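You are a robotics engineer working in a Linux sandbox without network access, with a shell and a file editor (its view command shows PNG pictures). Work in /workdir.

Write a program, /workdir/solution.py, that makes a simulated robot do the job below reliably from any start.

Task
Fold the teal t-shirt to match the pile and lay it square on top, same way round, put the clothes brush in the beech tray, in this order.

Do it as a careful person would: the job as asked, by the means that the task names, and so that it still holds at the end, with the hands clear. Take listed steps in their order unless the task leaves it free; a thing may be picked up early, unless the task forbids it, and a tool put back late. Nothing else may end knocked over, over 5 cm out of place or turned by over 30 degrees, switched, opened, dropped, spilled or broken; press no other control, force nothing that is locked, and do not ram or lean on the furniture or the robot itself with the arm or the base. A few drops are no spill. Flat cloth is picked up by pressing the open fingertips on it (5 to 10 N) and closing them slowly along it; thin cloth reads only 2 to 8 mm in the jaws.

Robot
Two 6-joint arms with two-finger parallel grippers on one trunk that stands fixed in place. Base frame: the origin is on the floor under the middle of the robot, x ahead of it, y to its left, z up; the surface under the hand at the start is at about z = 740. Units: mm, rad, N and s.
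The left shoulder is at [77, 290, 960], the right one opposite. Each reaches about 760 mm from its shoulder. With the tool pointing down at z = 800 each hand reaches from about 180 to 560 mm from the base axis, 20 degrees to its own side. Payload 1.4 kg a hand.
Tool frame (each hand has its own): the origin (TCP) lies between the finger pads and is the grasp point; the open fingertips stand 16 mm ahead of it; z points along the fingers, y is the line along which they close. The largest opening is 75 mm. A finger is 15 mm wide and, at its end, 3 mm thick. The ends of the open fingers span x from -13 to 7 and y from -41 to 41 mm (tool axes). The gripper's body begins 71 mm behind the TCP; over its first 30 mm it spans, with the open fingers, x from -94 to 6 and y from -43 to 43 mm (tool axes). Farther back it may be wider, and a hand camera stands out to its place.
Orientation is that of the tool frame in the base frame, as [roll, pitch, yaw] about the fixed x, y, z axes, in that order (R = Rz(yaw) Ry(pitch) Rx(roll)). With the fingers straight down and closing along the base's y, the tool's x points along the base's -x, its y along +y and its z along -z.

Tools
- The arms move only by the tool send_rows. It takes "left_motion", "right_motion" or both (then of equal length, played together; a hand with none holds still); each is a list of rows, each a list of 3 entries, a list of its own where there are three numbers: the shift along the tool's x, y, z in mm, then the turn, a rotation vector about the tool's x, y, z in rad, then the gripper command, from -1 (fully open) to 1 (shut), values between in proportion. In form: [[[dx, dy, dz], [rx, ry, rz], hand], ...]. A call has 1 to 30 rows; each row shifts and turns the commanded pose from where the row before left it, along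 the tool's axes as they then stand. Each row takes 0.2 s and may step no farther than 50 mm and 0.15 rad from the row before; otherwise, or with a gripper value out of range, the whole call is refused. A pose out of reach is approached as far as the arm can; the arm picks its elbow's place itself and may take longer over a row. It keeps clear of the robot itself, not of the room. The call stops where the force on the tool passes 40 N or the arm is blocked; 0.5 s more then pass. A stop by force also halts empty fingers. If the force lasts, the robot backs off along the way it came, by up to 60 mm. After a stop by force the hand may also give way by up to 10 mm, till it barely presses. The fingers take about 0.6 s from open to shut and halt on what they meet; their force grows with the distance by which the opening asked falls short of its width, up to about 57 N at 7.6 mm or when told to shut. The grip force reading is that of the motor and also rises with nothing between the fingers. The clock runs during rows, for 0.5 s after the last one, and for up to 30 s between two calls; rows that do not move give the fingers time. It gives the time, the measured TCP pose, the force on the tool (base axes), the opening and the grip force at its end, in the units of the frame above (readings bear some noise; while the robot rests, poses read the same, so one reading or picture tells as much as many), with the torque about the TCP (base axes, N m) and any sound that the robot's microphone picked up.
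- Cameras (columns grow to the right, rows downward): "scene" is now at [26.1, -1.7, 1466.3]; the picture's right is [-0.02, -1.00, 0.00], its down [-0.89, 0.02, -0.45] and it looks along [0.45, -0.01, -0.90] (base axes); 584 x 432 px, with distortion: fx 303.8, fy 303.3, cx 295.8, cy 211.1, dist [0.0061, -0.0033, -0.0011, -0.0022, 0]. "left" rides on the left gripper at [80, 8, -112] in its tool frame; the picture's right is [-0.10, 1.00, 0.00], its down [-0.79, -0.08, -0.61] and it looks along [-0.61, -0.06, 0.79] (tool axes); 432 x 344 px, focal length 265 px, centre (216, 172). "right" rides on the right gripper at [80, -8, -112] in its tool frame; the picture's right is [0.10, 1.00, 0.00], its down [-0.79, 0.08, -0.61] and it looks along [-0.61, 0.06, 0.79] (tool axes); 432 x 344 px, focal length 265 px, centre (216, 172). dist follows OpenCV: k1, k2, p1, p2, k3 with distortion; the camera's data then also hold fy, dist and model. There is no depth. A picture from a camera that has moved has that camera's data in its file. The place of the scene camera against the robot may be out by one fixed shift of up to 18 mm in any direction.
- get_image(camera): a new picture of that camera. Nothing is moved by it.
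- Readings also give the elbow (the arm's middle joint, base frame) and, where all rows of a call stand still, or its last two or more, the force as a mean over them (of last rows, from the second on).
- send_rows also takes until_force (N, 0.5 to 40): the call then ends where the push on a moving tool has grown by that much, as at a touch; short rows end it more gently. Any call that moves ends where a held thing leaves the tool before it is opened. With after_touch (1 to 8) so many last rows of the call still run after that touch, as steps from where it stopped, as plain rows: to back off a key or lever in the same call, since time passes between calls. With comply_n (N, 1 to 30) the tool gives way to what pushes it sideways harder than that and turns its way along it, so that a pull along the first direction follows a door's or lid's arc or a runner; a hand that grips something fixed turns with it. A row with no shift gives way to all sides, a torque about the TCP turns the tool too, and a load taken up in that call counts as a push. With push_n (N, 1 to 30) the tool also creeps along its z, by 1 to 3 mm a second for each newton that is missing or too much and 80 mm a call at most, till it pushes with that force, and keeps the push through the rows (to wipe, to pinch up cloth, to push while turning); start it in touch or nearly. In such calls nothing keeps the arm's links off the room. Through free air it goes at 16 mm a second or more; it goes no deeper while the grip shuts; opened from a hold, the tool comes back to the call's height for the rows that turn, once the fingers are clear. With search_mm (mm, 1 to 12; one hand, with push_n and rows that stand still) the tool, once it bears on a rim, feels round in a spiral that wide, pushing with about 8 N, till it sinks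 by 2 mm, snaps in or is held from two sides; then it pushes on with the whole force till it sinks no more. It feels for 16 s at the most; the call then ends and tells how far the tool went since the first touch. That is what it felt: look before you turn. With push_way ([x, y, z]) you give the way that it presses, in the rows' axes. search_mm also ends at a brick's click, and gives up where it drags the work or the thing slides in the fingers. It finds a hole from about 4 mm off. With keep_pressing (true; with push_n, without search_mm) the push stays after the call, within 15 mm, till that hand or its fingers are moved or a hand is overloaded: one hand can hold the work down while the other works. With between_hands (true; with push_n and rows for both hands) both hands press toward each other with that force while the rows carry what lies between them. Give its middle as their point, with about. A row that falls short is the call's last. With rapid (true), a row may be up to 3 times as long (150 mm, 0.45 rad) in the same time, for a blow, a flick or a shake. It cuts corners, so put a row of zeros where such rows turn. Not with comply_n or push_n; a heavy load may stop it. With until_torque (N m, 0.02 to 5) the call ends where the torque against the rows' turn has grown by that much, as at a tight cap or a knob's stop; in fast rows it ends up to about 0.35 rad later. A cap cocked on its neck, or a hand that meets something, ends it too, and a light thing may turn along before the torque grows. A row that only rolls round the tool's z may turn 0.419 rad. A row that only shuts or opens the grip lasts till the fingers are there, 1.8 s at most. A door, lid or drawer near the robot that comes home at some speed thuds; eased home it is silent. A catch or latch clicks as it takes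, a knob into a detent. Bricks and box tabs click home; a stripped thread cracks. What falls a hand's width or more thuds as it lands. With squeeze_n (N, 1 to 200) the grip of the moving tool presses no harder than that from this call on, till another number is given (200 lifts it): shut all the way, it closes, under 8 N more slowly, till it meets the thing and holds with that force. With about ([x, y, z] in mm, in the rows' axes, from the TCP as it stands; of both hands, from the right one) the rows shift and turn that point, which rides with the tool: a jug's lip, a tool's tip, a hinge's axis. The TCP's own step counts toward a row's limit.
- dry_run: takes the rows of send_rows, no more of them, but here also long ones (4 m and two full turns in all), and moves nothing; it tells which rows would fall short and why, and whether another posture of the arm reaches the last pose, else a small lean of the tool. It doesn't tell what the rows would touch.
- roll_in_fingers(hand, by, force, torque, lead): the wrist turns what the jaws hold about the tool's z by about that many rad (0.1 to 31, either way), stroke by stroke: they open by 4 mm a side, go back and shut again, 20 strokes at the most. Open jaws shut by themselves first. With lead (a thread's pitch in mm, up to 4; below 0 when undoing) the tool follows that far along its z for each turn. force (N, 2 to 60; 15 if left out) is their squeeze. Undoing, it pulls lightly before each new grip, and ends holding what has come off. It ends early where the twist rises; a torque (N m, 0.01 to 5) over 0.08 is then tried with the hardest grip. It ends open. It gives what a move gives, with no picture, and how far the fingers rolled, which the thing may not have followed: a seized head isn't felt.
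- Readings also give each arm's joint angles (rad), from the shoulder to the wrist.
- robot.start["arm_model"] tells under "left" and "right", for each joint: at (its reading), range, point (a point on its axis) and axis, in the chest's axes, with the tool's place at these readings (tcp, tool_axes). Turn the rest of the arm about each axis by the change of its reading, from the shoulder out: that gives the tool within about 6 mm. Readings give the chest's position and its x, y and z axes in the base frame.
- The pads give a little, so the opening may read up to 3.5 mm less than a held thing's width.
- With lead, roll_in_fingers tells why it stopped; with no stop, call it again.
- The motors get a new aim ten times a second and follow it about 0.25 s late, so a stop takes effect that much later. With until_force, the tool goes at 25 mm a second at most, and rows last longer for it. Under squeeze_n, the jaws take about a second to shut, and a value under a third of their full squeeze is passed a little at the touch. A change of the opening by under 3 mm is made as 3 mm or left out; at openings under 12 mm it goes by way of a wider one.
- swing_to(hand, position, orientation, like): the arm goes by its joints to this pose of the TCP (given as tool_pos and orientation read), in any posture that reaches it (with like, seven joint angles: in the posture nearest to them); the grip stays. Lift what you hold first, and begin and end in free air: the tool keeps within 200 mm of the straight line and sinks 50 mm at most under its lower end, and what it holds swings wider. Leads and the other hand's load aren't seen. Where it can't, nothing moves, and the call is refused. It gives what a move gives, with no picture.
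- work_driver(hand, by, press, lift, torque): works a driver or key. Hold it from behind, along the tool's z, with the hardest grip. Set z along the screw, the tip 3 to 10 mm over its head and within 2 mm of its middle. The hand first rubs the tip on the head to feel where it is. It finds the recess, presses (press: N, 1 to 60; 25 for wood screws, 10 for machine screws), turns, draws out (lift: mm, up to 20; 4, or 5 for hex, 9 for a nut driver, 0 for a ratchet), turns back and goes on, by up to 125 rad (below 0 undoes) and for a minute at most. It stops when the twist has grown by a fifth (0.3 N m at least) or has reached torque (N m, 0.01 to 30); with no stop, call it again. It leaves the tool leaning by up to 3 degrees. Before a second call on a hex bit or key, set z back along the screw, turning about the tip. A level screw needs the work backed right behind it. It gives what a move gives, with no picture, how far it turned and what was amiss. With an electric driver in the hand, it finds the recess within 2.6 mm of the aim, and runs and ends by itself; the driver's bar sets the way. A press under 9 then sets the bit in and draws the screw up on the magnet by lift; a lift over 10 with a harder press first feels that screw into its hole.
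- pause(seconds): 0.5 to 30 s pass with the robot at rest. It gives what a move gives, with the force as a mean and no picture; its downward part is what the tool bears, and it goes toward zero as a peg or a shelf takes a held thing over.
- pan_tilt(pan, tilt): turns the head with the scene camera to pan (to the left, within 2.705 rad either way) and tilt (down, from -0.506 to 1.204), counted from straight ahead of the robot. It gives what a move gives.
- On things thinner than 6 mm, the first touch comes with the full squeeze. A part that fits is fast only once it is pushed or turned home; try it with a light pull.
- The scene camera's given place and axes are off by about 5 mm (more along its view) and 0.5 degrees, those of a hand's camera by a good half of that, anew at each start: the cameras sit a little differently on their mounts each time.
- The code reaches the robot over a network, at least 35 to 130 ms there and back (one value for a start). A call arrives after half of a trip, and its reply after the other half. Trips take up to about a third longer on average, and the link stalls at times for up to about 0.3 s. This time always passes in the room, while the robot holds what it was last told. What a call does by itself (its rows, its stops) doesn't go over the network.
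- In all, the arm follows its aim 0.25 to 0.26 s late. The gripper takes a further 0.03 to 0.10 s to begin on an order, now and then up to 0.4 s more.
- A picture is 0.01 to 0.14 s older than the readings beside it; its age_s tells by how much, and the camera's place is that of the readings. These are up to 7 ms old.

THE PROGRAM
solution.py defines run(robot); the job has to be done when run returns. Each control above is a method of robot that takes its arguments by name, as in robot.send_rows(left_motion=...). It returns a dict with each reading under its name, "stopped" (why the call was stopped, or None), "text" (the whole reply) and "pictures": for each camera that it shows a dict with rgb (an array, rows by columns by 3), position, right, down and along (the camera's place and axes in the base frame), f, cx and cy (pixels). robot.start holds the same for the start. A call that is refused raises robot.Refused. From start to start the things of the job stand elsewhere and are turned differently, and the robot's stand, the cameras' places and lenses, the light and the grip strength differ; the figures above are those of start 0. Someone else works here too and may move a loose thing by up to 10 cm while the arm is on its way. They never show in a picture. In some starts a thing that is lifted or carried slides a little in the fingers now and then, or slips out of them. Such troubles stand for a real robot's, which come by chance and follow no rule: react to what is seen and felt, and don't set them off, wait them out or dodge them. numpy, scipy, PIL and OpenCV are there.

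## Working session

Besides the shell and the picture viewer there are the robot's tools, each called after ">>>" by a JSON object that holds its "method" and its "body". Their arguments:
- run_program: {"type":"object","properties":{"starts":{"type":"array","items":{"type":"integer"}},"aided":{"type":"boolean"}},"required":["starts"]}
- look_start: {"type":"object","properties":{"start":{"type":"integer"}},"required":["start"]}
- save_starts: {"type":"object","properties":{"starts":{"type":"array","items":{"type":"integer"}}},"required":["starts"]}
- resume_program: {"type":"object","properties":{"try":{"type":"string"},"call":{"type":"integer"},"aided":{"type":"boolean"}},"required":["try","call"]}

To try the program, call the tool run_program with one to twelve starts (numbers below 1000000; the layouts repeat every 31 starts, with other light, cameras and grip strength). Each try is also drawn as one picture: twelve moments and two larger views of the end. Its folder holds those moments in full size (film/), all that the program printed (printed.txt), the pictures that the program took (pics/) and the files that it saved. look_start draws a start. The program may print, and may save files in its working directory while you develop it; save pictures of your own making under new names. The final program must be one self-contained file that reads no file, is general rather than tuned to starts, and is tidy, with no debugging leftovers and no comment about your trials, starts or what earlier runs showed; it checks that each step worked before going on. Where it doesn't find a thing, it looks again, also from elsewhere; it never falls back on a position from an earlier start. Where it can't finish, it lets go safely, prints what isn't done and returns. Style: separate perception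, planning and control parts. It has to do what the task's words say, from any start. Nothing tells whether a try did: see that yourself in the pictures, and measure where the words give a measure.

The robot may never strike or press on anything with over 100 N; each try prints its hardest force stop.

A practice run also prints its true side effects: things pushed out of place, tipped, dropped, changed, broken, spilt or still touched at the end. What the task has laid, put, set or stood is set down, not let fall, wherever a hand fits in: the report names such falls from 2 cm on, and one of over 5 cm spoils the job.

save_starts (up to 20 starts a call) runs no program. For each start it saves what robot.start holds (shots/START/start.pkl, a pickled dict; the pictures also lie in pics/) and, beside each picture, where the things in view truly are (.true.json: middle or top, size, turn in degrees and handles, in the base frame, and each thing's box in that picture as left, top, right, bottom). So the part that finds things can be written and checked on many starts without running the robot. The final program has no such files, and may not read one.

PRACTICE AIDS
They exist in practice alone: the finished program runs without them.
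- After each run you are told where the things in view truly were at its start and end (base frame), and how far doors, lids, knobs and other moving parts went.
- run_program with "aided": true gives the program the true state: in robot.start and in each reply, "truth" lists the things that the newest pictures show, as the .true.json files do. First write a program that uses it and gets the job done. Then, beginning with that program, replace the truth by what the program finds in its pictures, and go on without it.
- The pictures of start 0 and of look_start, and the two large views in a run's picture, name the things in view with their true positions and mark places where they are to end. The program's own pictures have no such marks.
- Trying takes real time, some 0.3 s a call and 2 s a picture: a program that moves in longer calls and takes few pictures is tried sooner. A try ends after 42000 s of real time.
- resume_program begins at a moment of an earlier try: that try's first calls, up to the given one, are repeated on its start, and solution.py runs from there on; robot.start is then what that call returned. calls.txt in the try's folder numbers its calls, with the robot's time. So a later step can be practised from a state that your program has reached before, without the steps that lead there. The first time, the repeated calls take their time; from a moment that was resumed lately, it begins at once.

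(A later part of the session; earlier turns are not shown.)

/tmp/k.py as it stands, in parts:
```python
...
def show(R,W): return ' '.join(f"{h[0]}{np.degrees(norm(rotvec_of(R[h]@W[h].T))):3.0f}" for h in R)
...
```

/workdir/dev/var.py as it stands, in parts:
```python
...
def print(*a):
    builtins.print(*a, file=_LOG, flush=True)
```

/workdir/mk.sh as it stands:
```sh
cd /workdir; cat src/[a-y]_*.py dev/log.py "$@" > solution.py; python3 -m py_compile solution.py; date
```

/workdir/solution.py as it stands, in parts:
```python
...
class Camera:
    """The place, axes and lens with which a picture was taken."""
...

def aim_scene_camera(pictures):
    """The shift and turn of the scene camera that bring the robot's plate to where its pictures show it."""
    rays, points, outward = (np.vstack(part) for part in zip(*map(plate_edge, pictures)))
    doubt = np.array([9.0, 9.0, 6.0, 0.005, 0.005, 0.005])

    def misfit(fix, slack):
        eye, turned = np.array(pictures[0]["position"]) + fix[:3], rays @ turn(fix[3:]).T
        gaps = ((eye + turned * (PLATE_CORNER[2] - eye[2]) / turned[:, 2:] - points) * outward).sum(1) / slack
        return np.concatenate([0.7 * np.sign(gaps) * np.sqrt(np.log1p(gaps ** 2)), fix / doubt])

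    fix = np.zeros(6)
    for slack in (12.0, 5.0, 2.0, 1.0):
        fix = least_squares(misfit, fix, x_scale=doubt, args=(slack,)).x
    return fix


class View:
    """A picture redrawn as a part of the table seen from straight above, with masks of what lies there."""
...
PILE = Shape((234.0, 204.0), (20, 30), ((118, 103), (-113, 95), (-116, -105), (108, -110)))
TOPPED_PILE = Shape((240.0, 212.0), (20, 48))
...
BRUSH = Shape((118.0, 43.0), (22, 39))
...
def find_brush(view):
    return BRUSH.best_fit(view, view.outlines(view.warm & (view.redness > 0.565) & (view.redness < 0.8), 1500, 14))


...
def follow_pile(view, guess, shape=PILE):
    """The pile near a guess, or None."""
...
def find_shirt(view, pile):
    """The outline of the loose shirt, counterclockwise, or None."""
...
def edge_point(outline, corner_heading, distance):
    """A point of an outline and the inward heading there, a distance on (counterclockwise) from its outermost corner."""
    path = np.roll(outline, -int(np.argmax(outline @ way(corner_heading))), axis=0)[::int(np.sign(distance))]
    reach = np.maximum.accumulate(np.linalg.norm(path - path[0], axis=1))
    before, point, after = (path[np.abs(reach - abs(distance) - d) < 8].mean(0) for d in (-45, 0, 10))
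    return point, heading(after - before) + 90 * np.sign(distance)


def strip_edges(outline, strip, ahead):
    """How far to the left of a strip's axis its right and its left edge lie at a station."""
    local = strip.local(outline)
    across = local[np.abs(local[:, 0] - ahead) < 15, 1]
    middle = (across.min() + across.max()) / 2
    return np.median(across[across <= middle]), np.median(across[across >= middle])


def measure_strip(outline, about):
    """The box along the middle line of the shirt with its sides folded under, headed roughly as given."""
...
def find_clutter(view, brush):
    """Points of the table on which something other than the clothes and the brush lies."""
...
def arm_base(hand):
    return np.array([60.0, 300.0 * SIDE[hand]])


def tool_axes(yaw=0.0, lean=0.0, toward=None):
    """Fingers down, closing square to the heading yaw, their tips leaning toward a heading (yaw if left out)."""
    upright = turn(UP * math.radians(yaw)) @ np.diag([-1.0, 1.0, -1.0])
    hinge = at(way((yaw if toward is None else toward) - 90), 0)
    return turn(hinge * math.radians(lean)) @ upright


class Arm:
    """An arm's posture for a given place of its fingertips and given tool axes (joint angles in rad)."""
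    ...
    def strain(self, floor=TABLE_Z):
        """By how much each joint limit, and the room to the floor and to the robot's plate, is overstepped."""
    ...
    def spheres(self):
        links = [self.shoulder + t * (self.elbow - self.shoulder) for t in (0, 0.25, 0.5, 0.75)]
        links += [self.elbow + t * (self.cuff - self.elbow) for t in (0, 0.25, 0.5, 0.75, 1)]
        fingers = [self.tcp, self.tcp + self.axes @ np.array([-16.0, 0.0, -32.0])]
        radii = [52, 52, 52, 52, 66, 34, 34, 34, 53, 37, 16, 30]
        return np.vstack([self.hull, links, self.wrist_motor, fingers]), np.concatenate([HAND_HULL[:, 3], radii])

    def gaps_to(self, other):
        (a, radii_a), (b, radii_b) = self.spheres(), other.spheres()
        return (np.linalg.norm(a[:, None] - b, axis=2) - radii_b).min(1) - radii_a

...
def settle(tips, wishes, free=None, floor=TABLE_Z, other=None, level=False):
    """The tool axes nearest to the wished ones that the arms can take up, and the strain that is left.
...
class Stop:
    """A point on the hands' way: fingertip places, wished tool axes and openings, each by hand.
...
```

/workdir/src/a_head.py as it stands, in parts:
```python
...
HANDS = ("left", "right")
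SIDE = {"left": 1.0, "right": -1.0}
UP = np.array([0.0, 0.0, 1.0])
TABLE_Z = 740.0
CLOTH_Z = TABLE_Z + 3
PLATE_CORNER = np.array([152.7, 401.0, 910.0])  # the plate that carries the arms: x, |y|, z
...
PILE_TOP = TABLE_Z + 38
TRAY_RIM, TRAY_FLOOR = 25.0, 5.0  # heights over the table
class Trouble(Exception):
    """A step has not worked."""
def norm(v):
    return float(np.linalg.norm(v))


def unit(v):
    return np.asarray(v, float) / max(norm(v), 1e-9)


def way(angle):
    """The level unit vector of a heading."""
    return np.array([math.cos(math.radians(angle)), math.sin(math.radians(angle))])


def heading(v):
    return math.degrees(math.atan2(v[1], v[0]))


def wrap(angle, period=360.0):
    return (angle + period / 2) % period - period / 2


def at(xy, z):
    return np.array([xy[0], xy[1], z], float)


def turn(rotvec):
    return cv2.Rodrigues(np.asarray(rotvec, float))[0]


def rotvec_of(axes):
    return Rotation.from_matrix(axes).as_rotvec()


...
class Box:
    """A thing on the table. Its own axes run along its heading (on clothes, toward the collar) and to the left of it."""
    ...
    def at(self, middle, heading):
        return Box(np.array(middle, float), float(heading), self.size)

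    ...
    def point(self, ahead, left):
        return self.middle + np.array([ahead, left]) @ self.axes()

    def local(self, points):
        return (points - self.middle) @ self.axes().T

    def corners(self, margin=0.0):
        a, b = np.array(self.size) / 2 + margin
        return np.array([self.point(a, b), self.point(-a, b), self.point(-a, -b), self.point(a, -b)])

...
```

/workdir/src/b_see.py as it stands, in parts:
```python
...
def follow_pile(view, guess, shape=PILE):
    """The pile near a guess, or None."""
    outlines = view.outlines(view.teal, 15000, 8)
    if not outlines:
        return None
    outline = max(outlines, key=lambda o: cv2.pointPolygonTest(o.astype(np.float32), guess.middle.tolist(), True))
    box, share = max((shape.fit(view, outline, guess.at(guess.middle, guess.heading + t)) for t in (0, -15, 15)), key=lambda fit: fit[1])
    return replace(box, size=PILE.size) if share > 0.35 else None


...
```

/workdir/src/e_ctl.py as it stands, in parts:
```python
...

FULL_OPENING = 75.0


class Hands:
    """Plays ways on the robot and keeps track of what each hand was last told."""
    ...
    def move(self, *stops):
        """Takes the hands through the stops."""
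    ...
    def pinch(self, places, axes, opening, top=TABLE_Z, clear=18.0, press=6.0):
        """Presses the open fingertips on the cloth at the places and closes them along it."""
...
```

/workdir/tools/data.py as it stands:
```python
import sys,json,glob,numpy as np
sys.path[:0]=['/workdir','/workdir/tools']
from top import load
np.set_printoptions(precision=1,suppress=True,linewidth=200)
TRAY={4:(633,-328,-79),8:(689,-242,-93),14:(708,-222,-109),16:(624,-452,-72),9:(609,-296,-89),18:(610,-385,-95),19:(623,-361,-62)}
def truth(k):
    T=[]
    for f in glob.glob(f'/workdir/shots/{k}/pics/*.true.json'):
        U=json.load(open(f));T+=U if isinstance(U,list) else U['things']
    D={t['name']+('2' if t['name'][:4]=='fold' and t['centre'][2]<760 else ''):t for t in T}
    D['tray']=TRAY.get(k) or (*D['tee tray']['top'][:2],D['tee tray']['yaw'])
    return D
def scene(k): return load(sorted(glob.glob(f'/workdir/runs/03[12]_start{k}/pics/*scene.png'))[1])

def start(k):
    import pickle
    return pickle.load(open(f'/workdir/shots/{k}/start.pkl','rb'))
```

View /workdir/v/a.png

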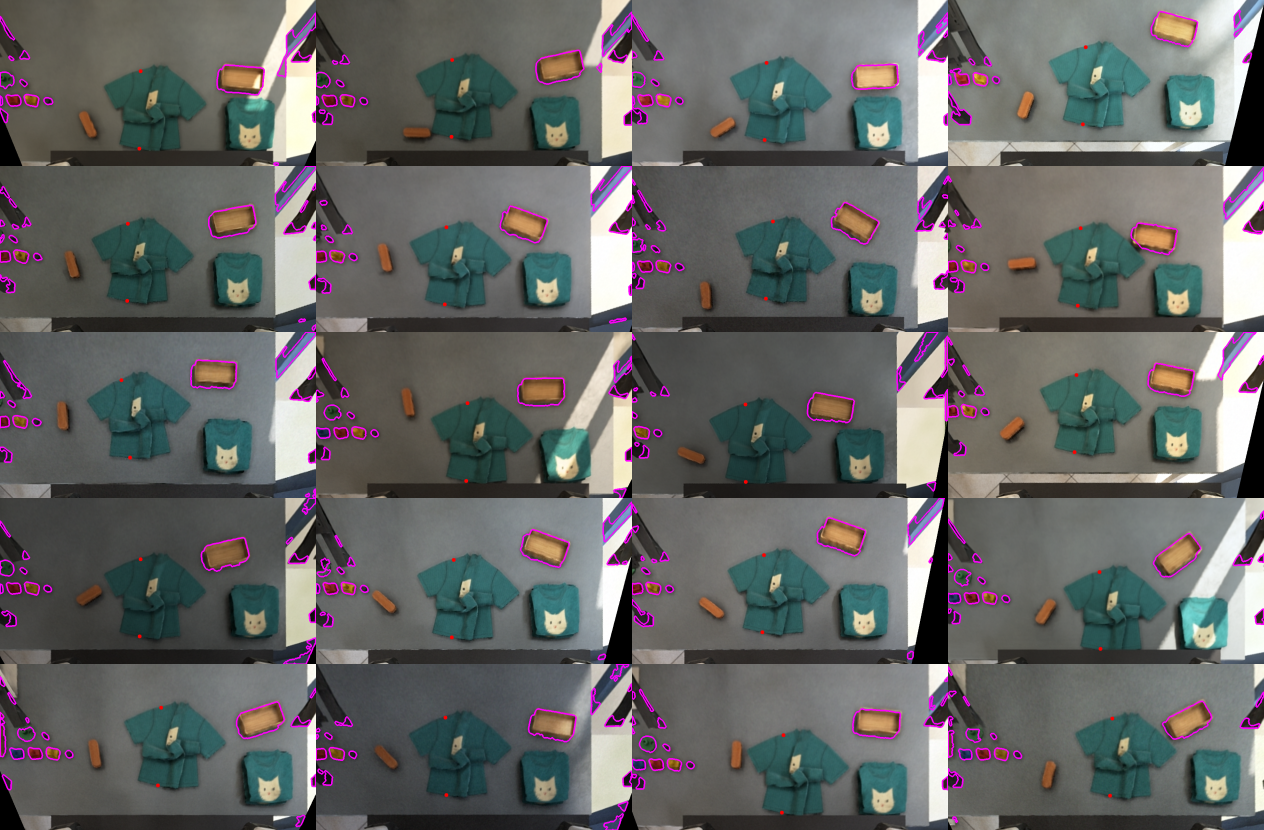

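```bash
cd /workdir && cat > src/d_plan.py <<'E'


# ---------------------------------------------------------------------------------------------
# Planning: the job
#
# The shirt is pinched at the hem and the shoulder on its left fold line, hung up, and laid down with
# a sweep out and back that leaves both sides folded under: a strip. The pile is slid up to the strip's
# hem. The strip is lifted by its middle and drawn onto the pile, which folds its lower half under.
# Then the pile is slid back to its place.
# ---------------------------------------------------------------------------------------------

STRIP_SIZE = (460.0, 216.0)
STRIP_HEADING = 77.0
STRIP_ENDS = {"left": (226.0, 104.0), "right": (-206.0, 103.0)}  # where the pinches end, in the strip's axes
STRIP_SPARE = {"left": 10.0, "right": -20.0}  # a little narrower at the hem, which is to lie hidden
HEM_GAP = 16.0  # between the strip and the pile
PILE_DRAG = 2.4  # N
PILE_GYRATION = 85.0  # the radius at which friction resists the pile's turning
BRUSH_GRIP = 12.0  # height of the fingertips over the foot of the brush
HANDOVER = Box(np.array([400.0, 0.0]), 0.0, BRUSH.size)


def level_axes(places, wishes, z=CLOTH_Z):
    """Tool axes near the wished ones with which each hand's two fingertips meet the table together."""
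    hinge = next(iter(wishes.values()))[:, 1]
    return settle({h: at(places[h], z) for h in places}, wishes, hinge, level=True)[0]


def plan_strip(pile, tray, clutter):
    """Where the strip is to lie: clear of other things, and with room for the pile at its hem."""
    def cost(strip):
        wish = np.array([max(372.0, pile.middle[0] - 30), -47.0])
        crowding = max(22 - strip.distance(clutter).min(initial=99), 0) + max(18 - tray.distance(pile_berth(strip).corners()).min(), 0)
        return norm(strip.point(-strip.size[0] / 2, 0) - wish) + 3 * crowding

    hems = [np.array([x, y]) for x in np.arange(352.0, 383, 5) for y in np.arange(-97.0, -46, 5)]
    return min((Box(hem + way(STRIP_HEADING) * STRIP_SIZE[0] / 2, STRIP_HEADING, STRIP_SIZE) for hem in hems), key=cost)


def pile_berth(strip):
    """The pile in line with a strip, its collar end toward the strip's hem."""
    return Box(strip.point(-(strip.size[0] + PILE.size[0]) / 2 - HEM_GAP, 0), strip.heading, PILE.size)


def plan_brush_rest(strip, pile, clutter):
    """A free place left of the strip where the brush can wait."""
    def cost(rest):
        crowding = max(50 - rest.distance(clutter).min(initial=99), 0) + max(70 - strip.distance(rest.corners()).min(), 0)
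        return norm(rest.middle - (290, 530)) + 6 * crowding

    nearest = max(pile.corners()[:, 0].min() + 5, 235)
    places = [np.array([x, y]) for x in nearest + np.arange(0, 200, 10) for y in np.arange(470.0, 620, 10)]
    return min((Box(place, 80.0, BRUSH.size) for place in places), key=cost)


def fold_line_pinch(shirt, hand, deeper=0.0):
    """Where and with which tool axes a hand pinches the left fold line: the right at the hem, the left at the shoulder."""
    corner, distance, inset = {"right": (142, 88, 17), "left": (70, -182, 11)}[hand]
    edge, inward = edge_point(shirt, corner, distance)
    place = {hand: edge + (inset + deeper) * way(inward)}
    return place, level_axes(place, {hand: tool_axes(0)})


def wrap_course(held, strip):
    """The way of the hands from the two pinches on the fold line to the laid strip, in parts; then the way that lets go."""
    along, across = way(strip.heading), way(strip.heading - 90)
    ends = {h: strip.point(*STRIP_ENDS[h]) for h in HANDS}
    first = (held["left"] + held["right"])[:2] / 2
    hang = (ends["left"] + ends["right"]) / 2 + 65 * across
    between = hang + (45, -85)

    def carried(middle, angle, span, z, left, right):
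        return Stop({h: at(middle + SIDE[h] * way(angle) * span / 2, z) for h in HANDS}, {"left": left, "right": right})

    def swept(out, z, lean, spare=1.0, **more):
        tips = {h: at(ends[h] + (out + spare * STRIP_SPARE[h]) * across, z + spare * STRIP_SPARE[h]) for h in HANDS}
        axes = {h: tool_axes(strip.heading - 2 - 5 * SIDE[h], lean, strip.heading - 92) for h in HANDS}
        return Stop(tips, axes, free=at(along, 0), **more)

    lift = [Stop({"left": at(held["left"], 800)}, pace=20),
            carried(0.7 * first + 0.3 * between, 15, 360, 840, tool_axes(15, 15, 0), tool_axes(25, 30, 60)),
            carried(0.2 * first + 0.8 * between, 42, 405, 940, tool_axes(40, 20, 0), tool_axes(45, 20, 30)),
            carried((between + hang) / 2, 62, 428, 1060, tool_axes(58, 35, 0), tool_axes(72, 30, 0)),
            swept(72, 1140, 45, 0.5), swept(12, 1150, 45, 0.5, pace=15)]
    out = [swept(37, 1110, 42, 0.7, pace=15), swept(187, 1011, 35, pace=22), swept(273, 925, 35, pace=22)]
    back = [swept(136, 855, 30, 0.5, pace=20), swept(25, 772, 20, 0, pace=20), swept(0, 752, 20, 0, pace=10)]
    let_go = [swept(-3, 758, 20, 0, opening=30, rows=3), swept(-15, 780, 10, 0, pace=10), swept(-5, 830, 0, 0)]
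    return [lift, out, back], let_go


def middle_pinches(strip, outline, deeper=0.0):
    """Where and with which tool axes the hands pinch the two edges of the strip, on the line of its last fold."""
    station = strip.size[0] / 2 - 236
    right, left = strip_edges(outline, strip, station)
    places = {"left": strip.point(station, left - 15 - deeper), "right": strip.point(station, right + 15 + deeper)}
    return places, level_axes(places, {"left": tool_axes(strip.heading - 90, 10), "right": tool_axes(strip.heading - 75, 10)}, 745)


def flip_course(held, axes, strip, pile):
    """The way that draws the strip, held at its middle, in an arch onto the pile; then the way that lets go."""
    first, last = (held["left"] + held["right"])[:2] / 2, pile.point(-100, 0)
    span = norm((held["left"] - held["right"])[:2]) + 4
    top = PILE_TOP - TABLE_Z

    def stop(share, height, wider=0.0, pace=49.0, **more):
        turned = share * wrap(pile.heading - strip.heading)
        left = way(strip.heading + 90 + turned)
        tips = {h: at(first + share * (last - first) + SIDE[h] * left * (span + wider) / 2, TABLE_Z + height) for h in HANDS}
        return Stop(tips, {h: turn(UP * math.radians(turned)) @ axes[h] for h in HANDS}, pace=pace, free=at(left, 0), **more)

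    keys = np.array([(0.01, 25), (0.2, 100), (0.5, 140), (0.72, 152), (0.9, 118), (1.0, top + 22)])
    run = np.concatenate([[0], np.cumsum(np.linalg.norm(np.diff(keys, axis=0) * (norm(last - first), 1), axis=1))])
    arch = PchipInterpolator(run, keys)(np.linspace(0, run[-1], int(run[-1] / 20) + 2)[1:])
    let_go = [stop(1, top + 24, opening=32, rows=3, floor=PILE_TOP), stop(1.012, top + 55, 20, 10), stop(0.96, top + 95, 40, 30)]
    return [[stop(*keys[0], pace=10)], [stop(*point) for point in arch]], let_go


def arc(pile, distance, turned):
    """The pile after it has slid to its left by a distance (below zero: to its right) while turning evenly."""
    chord = distance * np.sinc(turned / 360)
    return pile.at(pile.middle + chord * way(pile.heading + 90 + turned / 2), pile.heading + turned)


def plan_arcs(pile, goal, leeway):
    """One or two arcs, each a distance and a turn, that take the pile near a goal. leeway weighs x, y and heading."""
    distance = pile.local(goal.middle)[1]
    count = 1 if norm(goal.middle - pile.middle) < 130 else 2

    def misfit(guess):
        end = pile
        for turned in guess[1:]:
            end = arc(end, guess[0], turned)
        miss = np.array([*(end.middle - goal.middle), wrap(end.heading - goal.heading)]) / leeway
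        return np.concatenate([miss, guess[1:] / (0.35 * abs(guess[0]) + 1)])

    length, *turns = least_squares(misfit, [distance / count] + [0.0] * count).x
    return [(length, turned) for turned in turns]


def in_groups(stops, size=5):
    count = math.ceil(len(stops) / size)
    return [stops[len(stops) * i // count:len(stops) * (i + 1) // count] for i in range(count)]


def push_course(pile, arcs, topped):
    """Groups of stops with which the open right hand pushes the pile by its side along arcs; then the way off it."""
    side = np.sign(arcs[0][0])
    lean, drag = (18, 1.3 * PILE_DRAG) if topped else (10, PILE_DRAG)
    first_lean = -14 if side > 0 else lean  # at the table's end the wrist keeps away from the wall
    start = pile.middle

    def stop(pile, ahead, gap, z=749.0, force=0.0, pace=30.0):
        push = pile.heading + 90 * side
        tilt = min(lean, first_lean + 16 * (gap < 20) + norm(pile.middle - start) / 5)
        tip = at(pile.point(ahead, -side * (pile.size[1] / 2 + 10 + gap)), z)
        return Stop({"right": tip}, {"right": tool_axes(wrap(push + 177), tilt, push)}, FULL_OPENING, pace,
                    floor=745, loads={"right": -force * at(way(push), 0)})

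    groups = []
    for distance, turned in arcs:
        ahead = float(np.clip(PILE_GYRATION ** 2 * math.radians(turned) / distance, -58, 58))
        if not groups:
            groups.append([stop(pile, ahead, 40, 860, pace=48), stop(pile, ahead, 40, 780), stop(pile, ahead, 40, 751, pace=8)])
        groups.append([stop(pile, ahead, 12, pace=14), stop(pile, ahead, 3, pace=10), stop(pile, ahead, 0, force=drag, pace=8)])
        steps = math.ceil(abs(distance) / 12)
        groups += in_groups([stop(arc(pile, t * distance, t * turned), ahead, 0, force=drag) for t in np.arange(1, steps + 1) / steps])
        pile = arc(pile, distance, turned)
        groups.append([stop(pile, ahead, 2, 750, pace=10), stop(pile, ahead, 14, 750, pace=12)])
    return groups, [stop(pile, ahead, 19, 760, pace=15), stop(pile, ahead, 40, 860, pace=40)]


def two_hand_course(stop, poses, gap, force):
    """Groups of stops with which both hands close in on the pile and take it through poses; then the way off it."""
    first, last = poses[0], poses[-1]
    groups = [[stop(first, gap, 105, pace=48), stop(first, gap, 34), stop(first, gap, 2, pace=8)],
              [stop(first, 3, pace=8), stop(first, 0, force=force / 2, pace=6)]]
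    groups += in_groups([stop(pose, 0, force=force) for pose in poses[1:]])
    return groups, [stop(last, 2, 1, pace=8), stop(last, 0.5 * gap, 16, pace=10), stop(last, gap, 45, pace=20), stop(last, gap, 115, pace=35)]


def shares(pile, goal):
    steps = math.ceil(math.hypot(norm(goal.middle - pile.middle), 2.4 * wrap(goal.heading - pile.heading)) / 12)
    return np.linspace(0, 1, steps + 2)


def berth_course(pile, berth):
    """The open fingers of the two hands straddle opposite corners of the pile and guide it to its berth."""
    half = np.array(pile.size) / 2
    opening = 56.0

    def pose(share):
        askew = (1 - share) * wrap(pile.heading - berth.heading)
        ahead, left = (1 - share) * berth.local(pile.middle)
        return berth.at(berth.point(min(ahead, half[0] - half @ np.abs(way(askew)) + 12 * (1 - share)), left), berth.heading + askew)

    def stop(pile, gap, height=0.0, force=0.0, pace=30.0):
        outward = at(way(pile.heading + 45), 0)
        axes = {"left": tool_axes(pile.heading - 135, 32), "right": tool_axes(pile.heading - 135, -10)}
        tips = {h: at(pile.point(*SIDE[h] * half), 747.5 + height) + SIDE[h] * outward * (gap + 7 - opening / 2) - 3 * axes[h][:, 0] for h in HANDS}
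        return Stop(tips, axes, opening, pace, floor=745, free=axes["left"][:, 1], loads={h: SIDE[h] * force * outward for h in HANDS})

    return two_hand_course(stop, [pile] + [pose(share) for share in shares(pile, berth)[1:]], 24, 4.0)


def twist_course(pile, goal, tray):
    """The shut fingers of the two hands push on opposite sides of the pile, near its ends, and turn it clockwise."""
    contact = np.array([80.0, pile.size[1] / 2])

    def pose(share):
        return pile.at(pile.middle + min(2.5 * share, 1) * (goal.middle - pile.middle), pile.heading + share * wrap(goal.heading - pile.heading))

    def stop(pile, gap, height=0.0, force=0.0, pace=30.0):
        outward = at(way(pile.heading + 90), 0)
        axes = {"left": tool_axes(-75, 25), "right": tool_axes(-65, 12, pile.heading + 90)}
        girth = {h: np.abs(outward @ axes[h]) @ [7.5, 3, 0] for h in HANDS}
        tips = {h: at(pile.point(*SIDE[h] * contact), 746 + height) + SIDE[h] * outward * (gap + girth[h]) - 3 * axes[h][:, 0] for h in HANDS}
        return Stop(tips, axes, 0, pace, floor=745, free=outward, loads={h: SIDE[h] * force * outward for h in HANDS})

    gap = float(np.clip(tray.distance(pile.point(*-contact)) - 22, 14, 30))
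    return two_hand_course(stop, [pose(share) for share in shares(pile, goal)], gap, 1.1 * PILE_DRAG)


def brush_axes(hand, brush, z, pitch=0.0):
    """The tool axes with which a hand holds the brush across its width, and how far they make it hang lower."""
    reach = heading(brush.middle - arm_base(hand))
    options = []
    for yaw in (brush.heading, brush.heading + 180):
        if abs(wrap(yaw - reach)) < 112:
            wish = tool_axes(yaw, pitch)
            hinge = at(way(reach - 90), 0)
            axes = settle({hand: at(brush.middle, z)}, {hand: wish}, hinge)[0][hand]
            options.append((norm(rotvec_of(axes @ wish.T)) + abs(wrap(yaw - reach)) / 1000, axes, axes @ wish.T))
    _, axes, tilt = min(options, key=lambda option: option[0])
    return axes, np.abs(brush.axes() @ tilt[2, :2]) @ brush.size / 2


def carry_course(hand, start, goal, z, pitch, clearance, pile):
    """The way that takes the held brush, low and round the pile, to above a goal where the fingertips are to end at height z."""
    axes, droop = brush_axes(hand, goal, z, pitch)
    height = z + droop + clearance
    course = [Stop({hand: at(start, min(height, start[2] + 14))}, pace=15)]
    line = np.linspace(start[:2], goal.middle, 20)
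    if pile.distance(line).min() < 90:
        corner = pile.point(pile.size[0] / 2 + 90, pile.size[1] / 2 + 100)
        course.append(Stop({hand: at(corner, height)}, {hand: tool_axes(heading(-axes[:2, 0]), pitch)}, pace=25))
    course.append(Stop({hand: at(goal.middle, height)}, {hand: axes}, pace=25))
    return course
E
python3 - <<'E'
s=open('/workdir/src/e_ctl.py').read()
s=s.replace('FULL_OPENING = 75.0\n\n\n','')
s+='''
    def skim(self, groups, way_off):
        """Moves just above the table, group by group, and makes up for the height by which each group ends off."""
        trim = {h: 0.0 for h in HANDS}
        for stops in groups:
            self.move(*[replace(stop, tips={h: tip + trim[h] * UP for h, tip in stop.tips.items()}) for stop in stops])
            for h, tip in stops[-1].tips.items():
                trim[h] = float(np.clip(trim[h] + 0.7 * (tip[2] - self.tip(h)[2]), -10, 8))
        self.move(*way_off)

    def let_go(self, hands, opening, rise=60.0):
        """Opens the fingers where they are and draws them off."""
        self.move(Stop({h: self.aim[h][0] + 3 * UP for h in hands}, opening=opening, rows=3),
                  Stop({h: self.aim[h][0] + rise * unit(UP - self.aim[h][1][:, 2]) for h in hands}, pace=15))

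    def park(self, wide=350.0):
        """Takes both hands up and aside, out of the scene camera's view of the table."""
        rest = {h: np.array([330.0, wide * SIDE[h], 1090.0]) for h in HANDS}
        hands = [h for h in HANDS if norm(self.aim[h][0] - rest[h]) > 1]
        if hands:
            self.move(Stop({h: np.maximum(self.aim[h][0], (270, -np.inf, 880)) for h in hands}, pace=45),
                      Stop({h: rest[h] for h in hands}, {h: tool_axes(10 * SIDE[h], 40) for h in hands}, pace=48))
'''
open('/workdir/src/e_ctl.py','w').write(s)
s=open('/workdir/src/a_head.py').read()
s=s.replace('TABLE_Z = 740.0\n','FULL_OPENING = 75.0\nTABLE_Z = 740.0\n')
open('/workdir/src/a_head.py','w').write(s)
E
cat > src/f_job.py <<'E'


# ---------------------------------------------------------------------------------------------
# Control: looking
# ---------------------------------------------------------------------------------------------

class Eyes:
    """Takes the pictures, and looks again, also from elsewhere, for what one of them does not show."""

    def __init__(self, robot, hands):
        self.robot, self.hands = robot, hands
        self.pan, self.fix, self.view = None, None, None

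    def picture(self, camera):
        return self.robot.get_image(camera=camera)["pictures"][camera]

    def look(self, pan=0.0):
        """A new view of the whole table, with the hands out of the way."""
        pictures = []
        if pan != self.pan:
            self.robot.pan_tilt(pan=pan, tilt=1.2)
            pictures.append(self.picture("scene"))
        self.hands.park()
        pictures.append(self.picture("scene"))
        if pan != self.pan:
            self.pan, self.fix = pan, aim_scene_camera(pictures)
        self.view = View(Camera(pictures[-1], self.fix))

    def find(self, name, finder, fresh=True):
        """What a finder makes of the table."""
        for pan in ([] if fresh else [None]) + [self.pan or 0.0, 0.3, -0.3]:
            if pan is not None:
                self.look(pan)
            found = finder(self.view)
            if found is not None:
                return found
        raise Trouble(f"the {name} is not to be seen")

    def close_view(self, hand, place):
        """The table round a place, as a hand's camera sees it."""
        return View(Camera(self.picture(hand)), place - 190, place + 190)


# ---------------------------------------------------------------------------------------------
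# Control: the job, step by step
# ---------------------------------------------------------------------------------------------

LEAST_CLOTH = 1.0  # the opening under which the fingers are empty


class Job:
    def __init__(self, robot):
        self.hands = Hands(robot)
        self.eyes = Eyes(robot, self.hands)
        self.home = self.pile = self.tray = self.site = None
        self.to_do = ["fold the t-shirt and lay it on the pile", "put the clothes brush in the tray"]

    def survey(self):
        """Finds the things, chooses the site for the folding and clears it of the brush."""
        self.home = self.pile = self.eyes.find("pile", find_pile)
        self.tray = self.eyes.find("tray", find_tray, fresh=False)
        brush = self.eyes.find("brush", find_brush, fresh=False)
        clutter = find_clutter(self.eyes.view, brush)
        clutter = clutter[self.tray.distance(clutter) > 60]
        self.site = plan_strip(self.pile, self.tray, clutter)
        rest = plan_brush_rest(self.site, self.pile, clutter)
        for _ in range(5):
            if norm(brush.middle - rest.middle) < 30:
                return
            self.shift_brush("left", brush, rest)
            brush = self.eyes.find("brush", find_brush)
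        raise Trouble("the brush could not be moved out of the way")

    def see_shirt(self, fresh=True):
        return self.eyes.find("t-shirt", lambda view: find_shirt(view, self.pile), fresh)

    def see_pile(self, guess, shape=PILE, fresh=True):
        self.pile = self.eyes.find("pile", lambda view: follow_pile(view, guess, shape), fresh)

    def take_cloth(self, pinches, opening, **more):
        """Pinches the cloth, farther in and harder if a hand comes up empty. Gives the tool axes."""
        empty = None
        for attempt in range(4):
            places, axes = pinches(4.0 * attempt)
            self.hands.pinch({h: places[h] for h in empty or places}, axes, opening + 3 * attempt, press=6.5 + 1.2 * attempt, **more)
            empty = [h for h in places if self.hands.opening(h) < LEAST_CLOTH]
            if not empty:
                return axes
            self.hands.let_go(empty, opening, 30)
        raise Trouble("the cloth could not be pinched")

    def carry_cloth(self, parts, let_go):
        for stops in parts:
            if min(self.hands.opening(h) for h in HANDS) < LEAST_CLOTH / 2:
                raise Trouble("the cloth slipped from the fingers")
            self.hands.move(*stops)
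        self.hands.move(*let_go)

    def fold_sides(self):
        """Makes the shirt into a strip on the site."""
        hands = self.hands
        shirt = self.see_shirt(fresh=False)
        self.take_cloth(lambda deeper: fold_line_pinch(shirt, "right", deeper), 38)
        hem = hands.aim["right"][0][:2]
        hands.move(Stop({"right": at(hem + (18, -4), 775)}, pace=15),
                   Stop({"right": at(hem + (43, -24), 790)}, {"right": tool_axes(15, 35, 80)}))
        self.take_cloth(lambda deeper: fold_line_pinch(shirt, "left", deeper), 38)
        self.carry_cloth(*wrap_course({h: hands.aim[h][0] for h in HANDS}, self.site))

    def fetch_pile(self):
        """Slides the pile up to the strip's hem."""
        strip = measure_strip(self.see_shirt(), self.site.heading)
        if abs(strip.size[0] - STRIP_SIZE[0]) > 70 or abs(strip.size[1] - STRIP_SIZE[1]) > 70:
            raise Trouble("the t-shirt's sides are not folded under")
        berth = pile_berth(strip)
        self.see_pile(self.pile, fresh=False)
        within_reach = berth.at((max(295, self.pile.middle[0] - 50), berth.middle[1] - 55), 38)
        arcs = plan_arcs(self.pile, within_reach, (15, 4, 3))
        self.hands.skim(*push_course(self.pile, arcs, topped=False))
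        self.see_pile(within_reach)
        for _ in range(3):
            self.hands.skim(*berth_course(self.pile, berth))
            self.see_pile(berth)
            ahead, left = berth.local(self.pile.middle)
            if abs(ahead) < 15 and abs(left) < 10 and abs(wrap(self.pile.heading - berth.heading)) < 5:
                return

    def fold_onto_pile(self):
        shirt = self.see_shirt(fresh=False)
        strip = measure_strip(shirt, self.site.heading)
        axes = self.take_cloth(lambda deeper: middle_pinches(strip, shirt, deeper), 42, top=TABLE_Z + 4, clear=26)
        self.carry_cloth(*flip_course({h: self.hands.tip(h) for h in HANDS}, axes, strip, self.pile))
        self.eyes.look()

    def return_pile(self):
        """Turns the pile back and pushes it to where it stood."""
        turned_back = self.home.at((max(self.home.middle[0], 305), self.pile.middle[1] - 10), self.home.heading + 2)
        self.hands.skim(*twist_course(self.pile, turned_back, self.tray))
        self.see_pile(turned_back, TOPPED_PILE)
        for _ in range(3):
            self.hands.skim(*push_course(self.pile, plan_arcs(self.pile, self.home, (6, 3, 3)), topped=True))
            self.see_pile(self.home, TOPPED_PILE)
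            if abs(self.pile.local(self.home.middle)[1]) < 22:
                break
        if norm(self.pile.middle - self.home.middle) > 45:
            print("The pile stands a little off its first place.")

    def grasp_brush(self, hand, brush):
        """Takes the brush after a close look. Tells whether the hand holds it."""
        hands, z = self.hands, TABLE_Z + BRUSH_GRIP
        for _ in range(3):
            axes = {hand: brush_axes(hand, brush, z)[0]}
            hands.move(Stop({hand: at(brush.middle, z) - 70 * axes[hand][:, 2]}, axes, FULL_OPENING, pace=45))
            seen = find_brush(self.eyes.close_view(hand, brush.middle))
            if seen is None:
                return False
            moved = norm(seen.middle - brush.middle) > 18 or abs(wrap(seen.heading - brush.heading, 180)) > 15
            brush = seen if moved else seen.at((seen.middle + brush.middle) / 2, seen.heading)
            if not moved:
                tips, axes = {hand: at(brush.middle, z)}, {hand: brush_axes(hand, brush, z)[0]}
                tips[hand][2] += 30 * abs(axes[hand][2, 1])
                hands.move(Stop(tips, axes, pace=12), Stop(tips, axes, 0, rows=2), Stop(tips, axes, rows=3))
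                if self.holds_brush(hand):
                    return True
                hands.let_go([hand], FULL_OPENING)
        return False

    def holds_brush(self, hand):
        return 24 < self.hands.opening(hand) < 55

    def shift_brush(self, hand, brush, goal, floor=0.0, rim=0.0):
        """One try at taking the brush and setting it down at a goal, on a floor of some height behind a rim."""
        hands = self.hands
        if not self.grasp_brush(hand, brush):
            return
        start, axes = hands.pose(hand)
        pitch, z = -math.degrees(math.asin(axes[2, 0])), start[2] + floor
        for stop in carry_course(hand, start, goal, z, pitch, rim - floor + 15, self.pile):
            hands.move(stop)
            if not self.holds_brush(hand):
                return hands.let_go([hand], FULL_OPENING)
        if rim:
            self.eyes.close_view(hand, goal.middle)
        axes, droop = brush_axes(hand, goal, z, pitch)
        hands.move(Stop({hand: at(goal.middle, z + droop)}, {hand: axes}, pace=7))
        hands.let_go([hand], hands.opening(hand) + 18, 70)

    def put_brush_in_tray(self):
        """The left hand brings the brush within the reach of the right one, which lays it in the tray."""
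        for attempt in range(9):
            brush = self.eyes.find("brush", find_brush, fresh=attempt > 0)
            self.tray = self.eyes.find("tray", find_tray, fresh=False)
            if self.tray.distance(brush.corners(-8)).max() < 0:
                return
            if brush.middle[1] > 120:
                self.shift_brush("left", brush, HANDOVER)
            else:
                self.shift_brush("right", brush, brush.at(self.tray.middle, self.tray.heading), TRAY_FLOOR, TRAY_RIM)
        raise Trouble("the brush does not lie in the tray")

    def work(self):
        self.survey()
        self.fold_sides()
        self.fetch_pile()
        self.fold_onto_pile()
        self.return_pile()
        self.to_do.pop(0)
        self.put_brush_in_tray()
        self.to_do.pop(0)


def run(robot):
    job = Job(robot)
    try:
        job.work()
    except (Trouble, robot.Refused) as trouble:
        print(f"Stopped: {trouble}. Not done: {'; '.join(job.to_do)}.")
E
cat > dev/log.py <<'E'


import time, builtins, os, pickle, traceback
_LOG = open("log.txt", "w") if os.getcwd() != "/workdir" else None
_T0 = time.time()
_N = [0]
DATA = []


def log(*a):
    builtins.print(*a, file=_LOG, flush=True)


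def _where():
    return ">".join(f.name for f in traceback.extract_stack() if f.name in dir(Job) + ["park", "pinch", "let_go"] and f.name not in ("work", "__init__"))


def _b(b):
    return f"Box(np.array([{b.middle[0]:.0f}., {b.middle[1]:.0f}]), {b.heading:.1f}, ({b.size[0]:.0f}, {b.size[1]:.0f}))" if isinstance(b, Box) else type(b).__name__


def _send(self, poses, old=Hands.send):
    ok = old(self, poses)
    _N[0] += 1
    L = self.reply
    log(f"#{_N[0]} {_where()} t={L['time_s']} wall={time.time()-_T0:.0f}", L['stopped'] or "")
    for h in poses[0]:
        p, R = self.pose(h)
        log(f"    {h[0]} tip={p.round()} err={np.round(p-poses[-1][h][0])} rot={np.degrees(norm(rotvec_of(R @ poses[-1][h][1].T))):.0f} z={R[:,2].round(2)} y={R[:,1].round(2)} F={np.round(L[h+'_ft_force'])} op={L[h+'_opening']} gf={L[h+'_grasp_force']:.0f}")
    extra = [l for l in L["text"].split("\n") if not l.startswith(("time_s", "left_", "right_", "left joints", "right joints", "chest", "head", "stops so far"))]
    if extra and _LOG:
        log("   TEXT", extra)
    return ok


def _leg(self, start, stop, old=Hands.leg):
    out = old(self, start, stop)
    off = {h: round(np.degrees(norm(rotvec_of(stop.axes[h].T @ self.aim[h][1])))) for h in stop.axes if h in stop.tips and stop.floor == 745 and stop.tips[h][2] < 755}
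    if self.strain > 0.03 or max(off.values(), default=0) > 6:
        log("   !! strain", _where(), round(self.strain, 2), off, {h: np.round(p).tolist() for h, p in stop.tips.items()})
    return out


def _picture(self, camera):
    r = self.robot.get_image(camera=camera)
    _N[0] += 1
    T = r.get("truth", [])
    T = T if isinstance(T, list) else T.get("things", [])
    log(f"#{_N[0]} pic {camera} {_where()}")
    for t in T if camera == "scene" else []:
        if t["name"].startswith("folded") or t["name"] == "clothes brush":
            log("   truth", t["name"][:7], t["centre"], t["yaw"] + 90)
    DATA.append(dict(n=_N[0], cam=camera, tag=_where(), truth=T, fix=self.fix, pic=r["pictures"][camera], poses={h: self.hands.pose(h) for h in HANDS}))
    if _LOG:
        pickle.dump(DATA, open("data.pkl", "wb"))
    return r["pictures"][camera]


def _find(self, name, finder, fresh=True, old=Eyes.find):
    out = old(self, name, finder, fresh)
    log("   SEEN", name, _b(out))
    return out


def _spy(name):
    old = globals()[name]

    def new(*a, **k):
        out = old(*a, **k)
        log("   NOTE", name, _b(out) if isinstance(out, Box) or out is None else np.round(out).tolist())
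        return out
    globals()[name] = new


for _n in ("plan_strip", "plan_brush_rest", "measure_strip", "plan_arcs", "find_brush"):
    _spy(_n)
Hands.send, Hands.leg, Eyes.picture, Eyes.find = _send, _leg, _picture, _find
E
cat > tools/fake.py <<'E'
"""Runs solution.py on a kinematic stand-in, to catch slips of the pen and poses out of reach."""
import sys,pickle,numpy as np,importlib.util,time
sys.path.insert(0,'/workdir/tools')
import data
from scipy.spatial.transform import Rotation as Rot
import solution as S
def margin(a): return min((516.2-a.stretch)/100,2.059-a.lift,3.054-a.bend,1.536-abs(a.nod),1.536-abs(a.sway),2.059-abs(a.roll))
class Fake:
    class Refused(Exception):pass
    def __init__(s,k):
        s.start=data.start(k);s.d=dict(s.start);s.p=data.scene(k)
    def send_rows(s,**a):
        s.d=dict(s.d);A={}
        n=len(a.get('left_motion',a.get('right_motion')))
        for h in('left','right'):
            p=np.array(s.d[h+'_tool_pos']);R=Rot.from_euler('xyz',s.d[h+'_orientation']).as_matrix()
            if h+'_motion' not in a: A[h]=[S.Arm(h,p+R@S.FINGERTIP,R)]*n;continue
            rows=a[h+'_motion'];assert len(rows)<=30
            A[h]=[]
            for d,r,g in rows:
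                assert np.linalg.norm(d)<=50 and np.linalg.norm(r)<=.15 and abs(g)<=1,(d,r,g)
                p=p+R@d;R=R@Rot.from_rotvec(r).as_matrix();A[h].append(S.Arm(h,p+R@S.FINGERTIP,R))
            w=min(A[h],key=margin)
            if margin(w)<0: print('   !! OUT OF REACH',S._where(),h,round(margin(w),2),w.tip.round(),np.round([w.stretch,w.bend,w.nod,w.sway,w.roll],2).tolist())
            w=max(A[h],key=lambda a:a.strain(700)[6:].max());b=w.strain(700)[6:].max()*120
            if b>10: print('   !! PLATE',S._where(),h,round(b),w.tip.round())
            y=min((a.spheres()[0][:,1]-a.spheres()[1]).min() for a in A[h])
            if y<s.wall+15: print('   !! WALL',S._where(),round(y-s.wall))
            s.d[h+'_tool_pos']=p;s.d[h+'_orientation']=Rot.from_matrix(R).as_euler('xyz');s.d[h+'_opening']=max(38 if 'brush' in S._where() else 3,(1-g)*37.5);s.d[h+'_grasp_force']=57*(g>.99)
        g=[l.gaps_to(r).min() for l,r in zip(A['left'],A['right'])];i=int(np.argmin(g))
        if g[i]<15: print('   !! GAP',S._where(),round(g[i]),A['left'][i].tip.round(),A['right'][i].tip.round())
        s.d['time_s']=round(s.d['time_s']+.2*n+.6,1)
        return s.d
    def get_image(s,camera): return dict(s.d,pictures={camera:s.p})
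    def pan_tilt(s,**k): return s.d
    def pause(s,**k): return s.d
def outline(b):
    c=b.corners();return np.vstack([np.linspace(c[i],c[(i+1)%4],int(S.norm(c[i]-c[(i+1)%4])/1.5)) for i in range(4)])
W={}
def hook(name,f,obj=S):
    old=getattr(obj,name);setattr(obj,name,lambda *a,**k:f(old,*a,**k))
def sb(old,self,hand,brush,goal,*a,**k):
    r=old(self,hand,brush,goal,*a,**k);W['brush']=goal
    if hand=='right': print('   tilt',round(np.degrees(np.arccos(-self.hands.aim[hand][1][2,2]))),'end')
    return r
hook('shift_brush',sb,S.Job)
hook('find_brush',lambda old,v:W.get('brush') or old(v))
hook('wrap_course',lambda old,h,s:(W.update(strip=s),old(h,s))[1])
hook('find_shirt',lambda old,v,p:outline(W['strip']) if 'strip' in W else old(v,p)+W.get('drag',0))
def pc(old,p,arcs,**k):
    q=p
    for a in arcs:q=S.arc(q,*a)
    W['pile']=q;return old(p,arcs,**k)
hook('push_course',pc)
hook('follow_pile',lambda old,v,g,*a:W.pop('pile',g))
exec(open('/workdir/tools/fake_more.py').read())
if __name__=='__main__':
    for k in sys.argv[1:]:
        W.clear();r=Fake(int(k));r.wall=data.truth(int(k))['folded teal t-shirt']['centre'][1]-278;t=time.time();S.run(r);print('== end',k,r.d['time_s'],'cpu',round(time.time()-t))
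E
touch tools/fake_more.py
sh mk.sh; python3 tools/fake.py 0 2>&1 | grep -E "!!|Error|end|NOTE|SEEN|Stopped|File"
```

```text
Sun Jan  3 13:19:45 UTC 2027
   SEEN pile Box(np.array([303., -393]), -0.0, (231, 217))
   SEEN tray Box(np.array([520., -364]), 84.8, (191, 102))
   NOTE find_brush Box(np.array([303., 333]), 24.9, (118, 43))
   SEEN brush Box(np.array([303., 333]), 24.9, (118, 43))
   NOTE plan_strip Box(np.array([424., 177]), 77.0, (460, 216))
   NOTE plan_brush_rest Box(np.array([285., 530]), 80.0, (118, 43))
   NOTE find_brush Box(np.array([310., 335]), 24.4, (118, 43))
   SEEN brush Box(np.array([285., 530]), 80.0, (118, 43))
   SEEN t-shirt ndarray
   SEEN t-shirt ndarray
   NOTE measure_strip Box(np.array([424., 177]), 77.0, (460, 216))
   SEEN pile Box(np.array([303., -393]), -0.0, (231, 217))
   NOTE plan_arcs [[83.0, -6.0], [83.0, 44.0]]
   !! WALL fetch_pile 15
   SEEN pile Box(np.array([286., -231]), 37.4, (231, 217))
   SEEN pile Box(np.array([342., -177]), 77.0, (234, 204))
   SEEN t-shirt ndarray
   NOTE measure_strip Box(np.array([424., 177]), 77.0, (460, 216))
   SEEN pile Box(np.array([305., -187]), 2.0, (231, 217))
   NOTE plan_arcs [[-103.0, -4.0], [-103.0, 2.0]]
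   SEEN pile Box(np.array([304., -393]), -0.0, (231, 217))
   SEEN brush Box(np.array([285., 530]), 80.0, (118, 43))
   SEEN tray Box(np.array([520., -364]), 84.8, (191, 102))
   SEEN brush Box(np.array([400., 0]), 0.0, (118, 43))
   SEEN tray Box(np.array([520., -364]), 84.8, (191, 102))
   tilt 1 end
   SEEN brush Box(np.array([520., -364]), 84.8, (118, 43))
   SEEN tray Box(np.array([520., -364]), 84.8, (191, 102))
== end 0 200.2 cpu 6
```

```bash
cd /workdir && sed -i 's/return replace(box, size=PILE.size) if share/return replace(box, size=PILE.size) if share/; s/W.pop(.pile.,g))/S.replace(W.pop("pile",g),size=S.PILE.size))/; s/s.wall+15/s.wall+8/' tools/fake.py && (python3 tools/fake.py 1 2 3 4 5 6 7 8 9 10 > /tmp/f1 2>&1 & python3 tools/fake.py 11 12 13 14 15 16 17 18 19 > /tmp/f2 2>&1; wait); cat /tmp/f1 /tmp/f2 | grep -E "!!|Error|end|Stopped|File|arcs|plan_" | sed -e 's/Box(np.array//; s/NOTE plan_//; s/\.0//g; s/, ([0-9]*, [0-9]*))//' | awk '/!!/{printf "\n"} {printf "%s", $0} /==/{printf "\n"}' | tr -s ' ' | cut -c1-250
```

```text
 strip ([424., 177]), 77 brush_rest ([285., 530]), 80 arcs [[122, 33]] arcs [[-80, -9], [-80, 7]] tilt 1 end== end 1 201 cpu 6
 strip ([424., 177]), 77 brush_rest ([285., 530]), 80 arcs [[72, -3], [72, 38]] arcs [[-93, -7], [-93, 5]] tilt 1 end== end 2 202.2 cpu 6
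 strip ([424., 177]), 77 brush_rest ([289., 530]), 80 arcs [[67, 24], [67, 14]] arcs [[-84, -3], [-84, 1]] tilt 36 end== end 3 199.8 cpu 5
 strip ([424., 177]), 77 brush_rest ([287., 530]), 80 arcs [[114, 38]] arcs [[-75, -3], [-75, 1]] tilt 9 end== end 4 195.4 cpu 6
 strip ([424., 177]), 77 brush_rest ([290., 530]), 80 arcs [[82, 38]] arcs [[-120, -2]] tilt 13 end== end 5 187.8 cpu 6
 strip ([424., 177]), 77 brush_rest ([285., 530]), 80 arcs [[126, 39]] arcs [[-82, 2], [-82, -4]] tilt 14 end== end 6 194.8 cpu 6
 strip ([424., 177]), 77 brush_rest ([285., 530]), 80 arcs [[76, 37]] arcs [[-115, -3]] tilt 1 end== end 7 188.2 cpu 6
 strip ([424., 177]), 77 brush_rest ([286., 530]), 80 arcs [[66, 38]] arcs [[-105, -2]] tilt 23 end== end 8 187.4 cpu 6
 strip ([424., 177]), 77 brush_rest ([285., 530]), 80 arcs [[81, -10], [81, 43]] arcs [[-101, -11], [-101, 9]] tilt 7 end== end 9 201.2 cpu 6
 strip ([424., 177]), 77 brush_rest ([285., 530]), 80
 !! GAP fold_sides>take_cloth>pinch 13 [540. 224. 711.] [254. 202. 795.] arcs [[66, 36]] arcs [[-106, -3]] tilt 1 end== end 10 186.8 cpu 6
 strip ([424., 177]), 77 brush_rest ([288., 530]), 80 arcs [[73, 39]] arcs [[-112, -2]] tilt 16 end== end 11 192.4 cpu 6
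 strip ([424., 177]), 77 brush_rest ([288., 530]), 80 arcs [[95, 12], [95, 25]] arcs [[-112, -5], [-112, 3]] tilt 8 end== end 12 203 cpu 6
 strip ([424., 177]), 77 brush_rest ([286., 530]), 80 arcs [[120, 35]] arcs [[-78, -8], [-78, 6]] tilt 13 end== end 13 192.4 cpu 6
 strip ([424., 177]), 77 brush_rest ([287., 530]), 80 arcs [[85, 38]] arcs [[-123, -3]] tilt 33 end== end 14 187 cpu 6
 strip ([424., 177]), 77 brush_rest ([285., 530]), 80 arcs [[95, -12], [95, 49]] arcs [[-114, -6], [-114, 4]] tilt 14 end== end 15 202 cpu 6
 strip ([419., 172]), 77 brush_rest ([285., 530]), 80 arcs [[123, 2], [123, 33]]
 !! strain fold_onto_pile>carry_cloth 04 {} {'left': [221, -258, 800], 'right': [408, -301, 800]}
 !! strain return_pile 0 {'left': 10, 'right': 0} {'left': [221, -75, 749], 'right': [456, -293, 748]} arcs [[-140, -9], [-140, 7]] tilt 18 end== end 16 206.4 cpu 6
 strip ([424., 177]), 77 brush_rest ([287., 530]), 80 arcs [[73, 38]] arcs [[-111, -2]] tilt 6 end== end 17 189.2 cpu 6
 strip ([424., 177]), 77 brush_rest ([285., 530]), 80 arcs [[83, -7], [83, 45]] arcs [[-103, -5], [-103, 3]] tilt 8 end== end 18 201.4 cpu 6
 strip ([419., 167]), 77 brush_rest ([289., 530]), 80 arcs [[120, 8], [120, 31]]
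 !! strain fold_onto_pile>carry_cloth 04 {} {'left': [221, -262, 800], 'right': [408, -306, 800]}
 !! strain fold_onto_pile>carry_cloth 04 {} {'left': [206, -240, 873], 'right': [431, -292, 873]}
 !! GAP fold_onto_pile>carry_cloth 12 [ 204. -240. 878.] [ 431. -291. 876.]
 !! strain return_pile 0 {'left': 10, 'right': 0} {'left': [221, -80, 749], 'right': [456, -298, 748]} arcs [[-137, -1], [-137, -1]] tilt 15 end== end 19 204.8 cpu 6
```

>>> {"method": "run_program", "body": {"starts": [4], "aided": true}}

```text
start 4: the program ran to its end; ended at 207 s after 93 calls; force stops 0; side effects: none; picture: runs/033_start4/film.png
truly, at the start (base frame, mm): teal t-shirt middle [450.0, 96.0, 747.0], its own corners (two of the hem, then the upper outer ends) [[286.0, 257.0, 742.0], [268.0, -27.0, 742.0], [484.0, -143.0, 742.0], [562.0, 321.0, 742.0]], the middle of its top edge [639.0, 68.0, 746.0], 67% lying open; clothes brush middle [423.0, 406.0, 756.0], turned -74.0 degrees; folded teal t-shirt middle [359.0, -341.0, 771.0], turned -90.0 degrees; folded teal t-shirt middle [356.0, -338.0, 750.0], turned -92.0 degrees
truly, at the end (base frame, mm): teal t-shirt middle [333.0, -349.0, 795.0], its own corners (two of the hem, then the upper outer ends) [[434.0, -377.0, 786.0], [423.0, -409.0, 788.0], [369.0, -346.0, 794.0], [379.0, -367.0, 797.0]], the middle of its top edge [448.0, -338.0, 804.0], 27% lying open; clothes brush middle [615.0, -329.0, 763.0], turned 10.0 degrees; tee tray top [645.0, -339.0, 745.0], turned -80.0 degrees; folded teal t-shirt middle [324.0, -360.0, 771.0], turned -106.0 degrees; folded teal t-shirt middle [312.0, -359.0, 750.0], turned -101.0 degrees
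```

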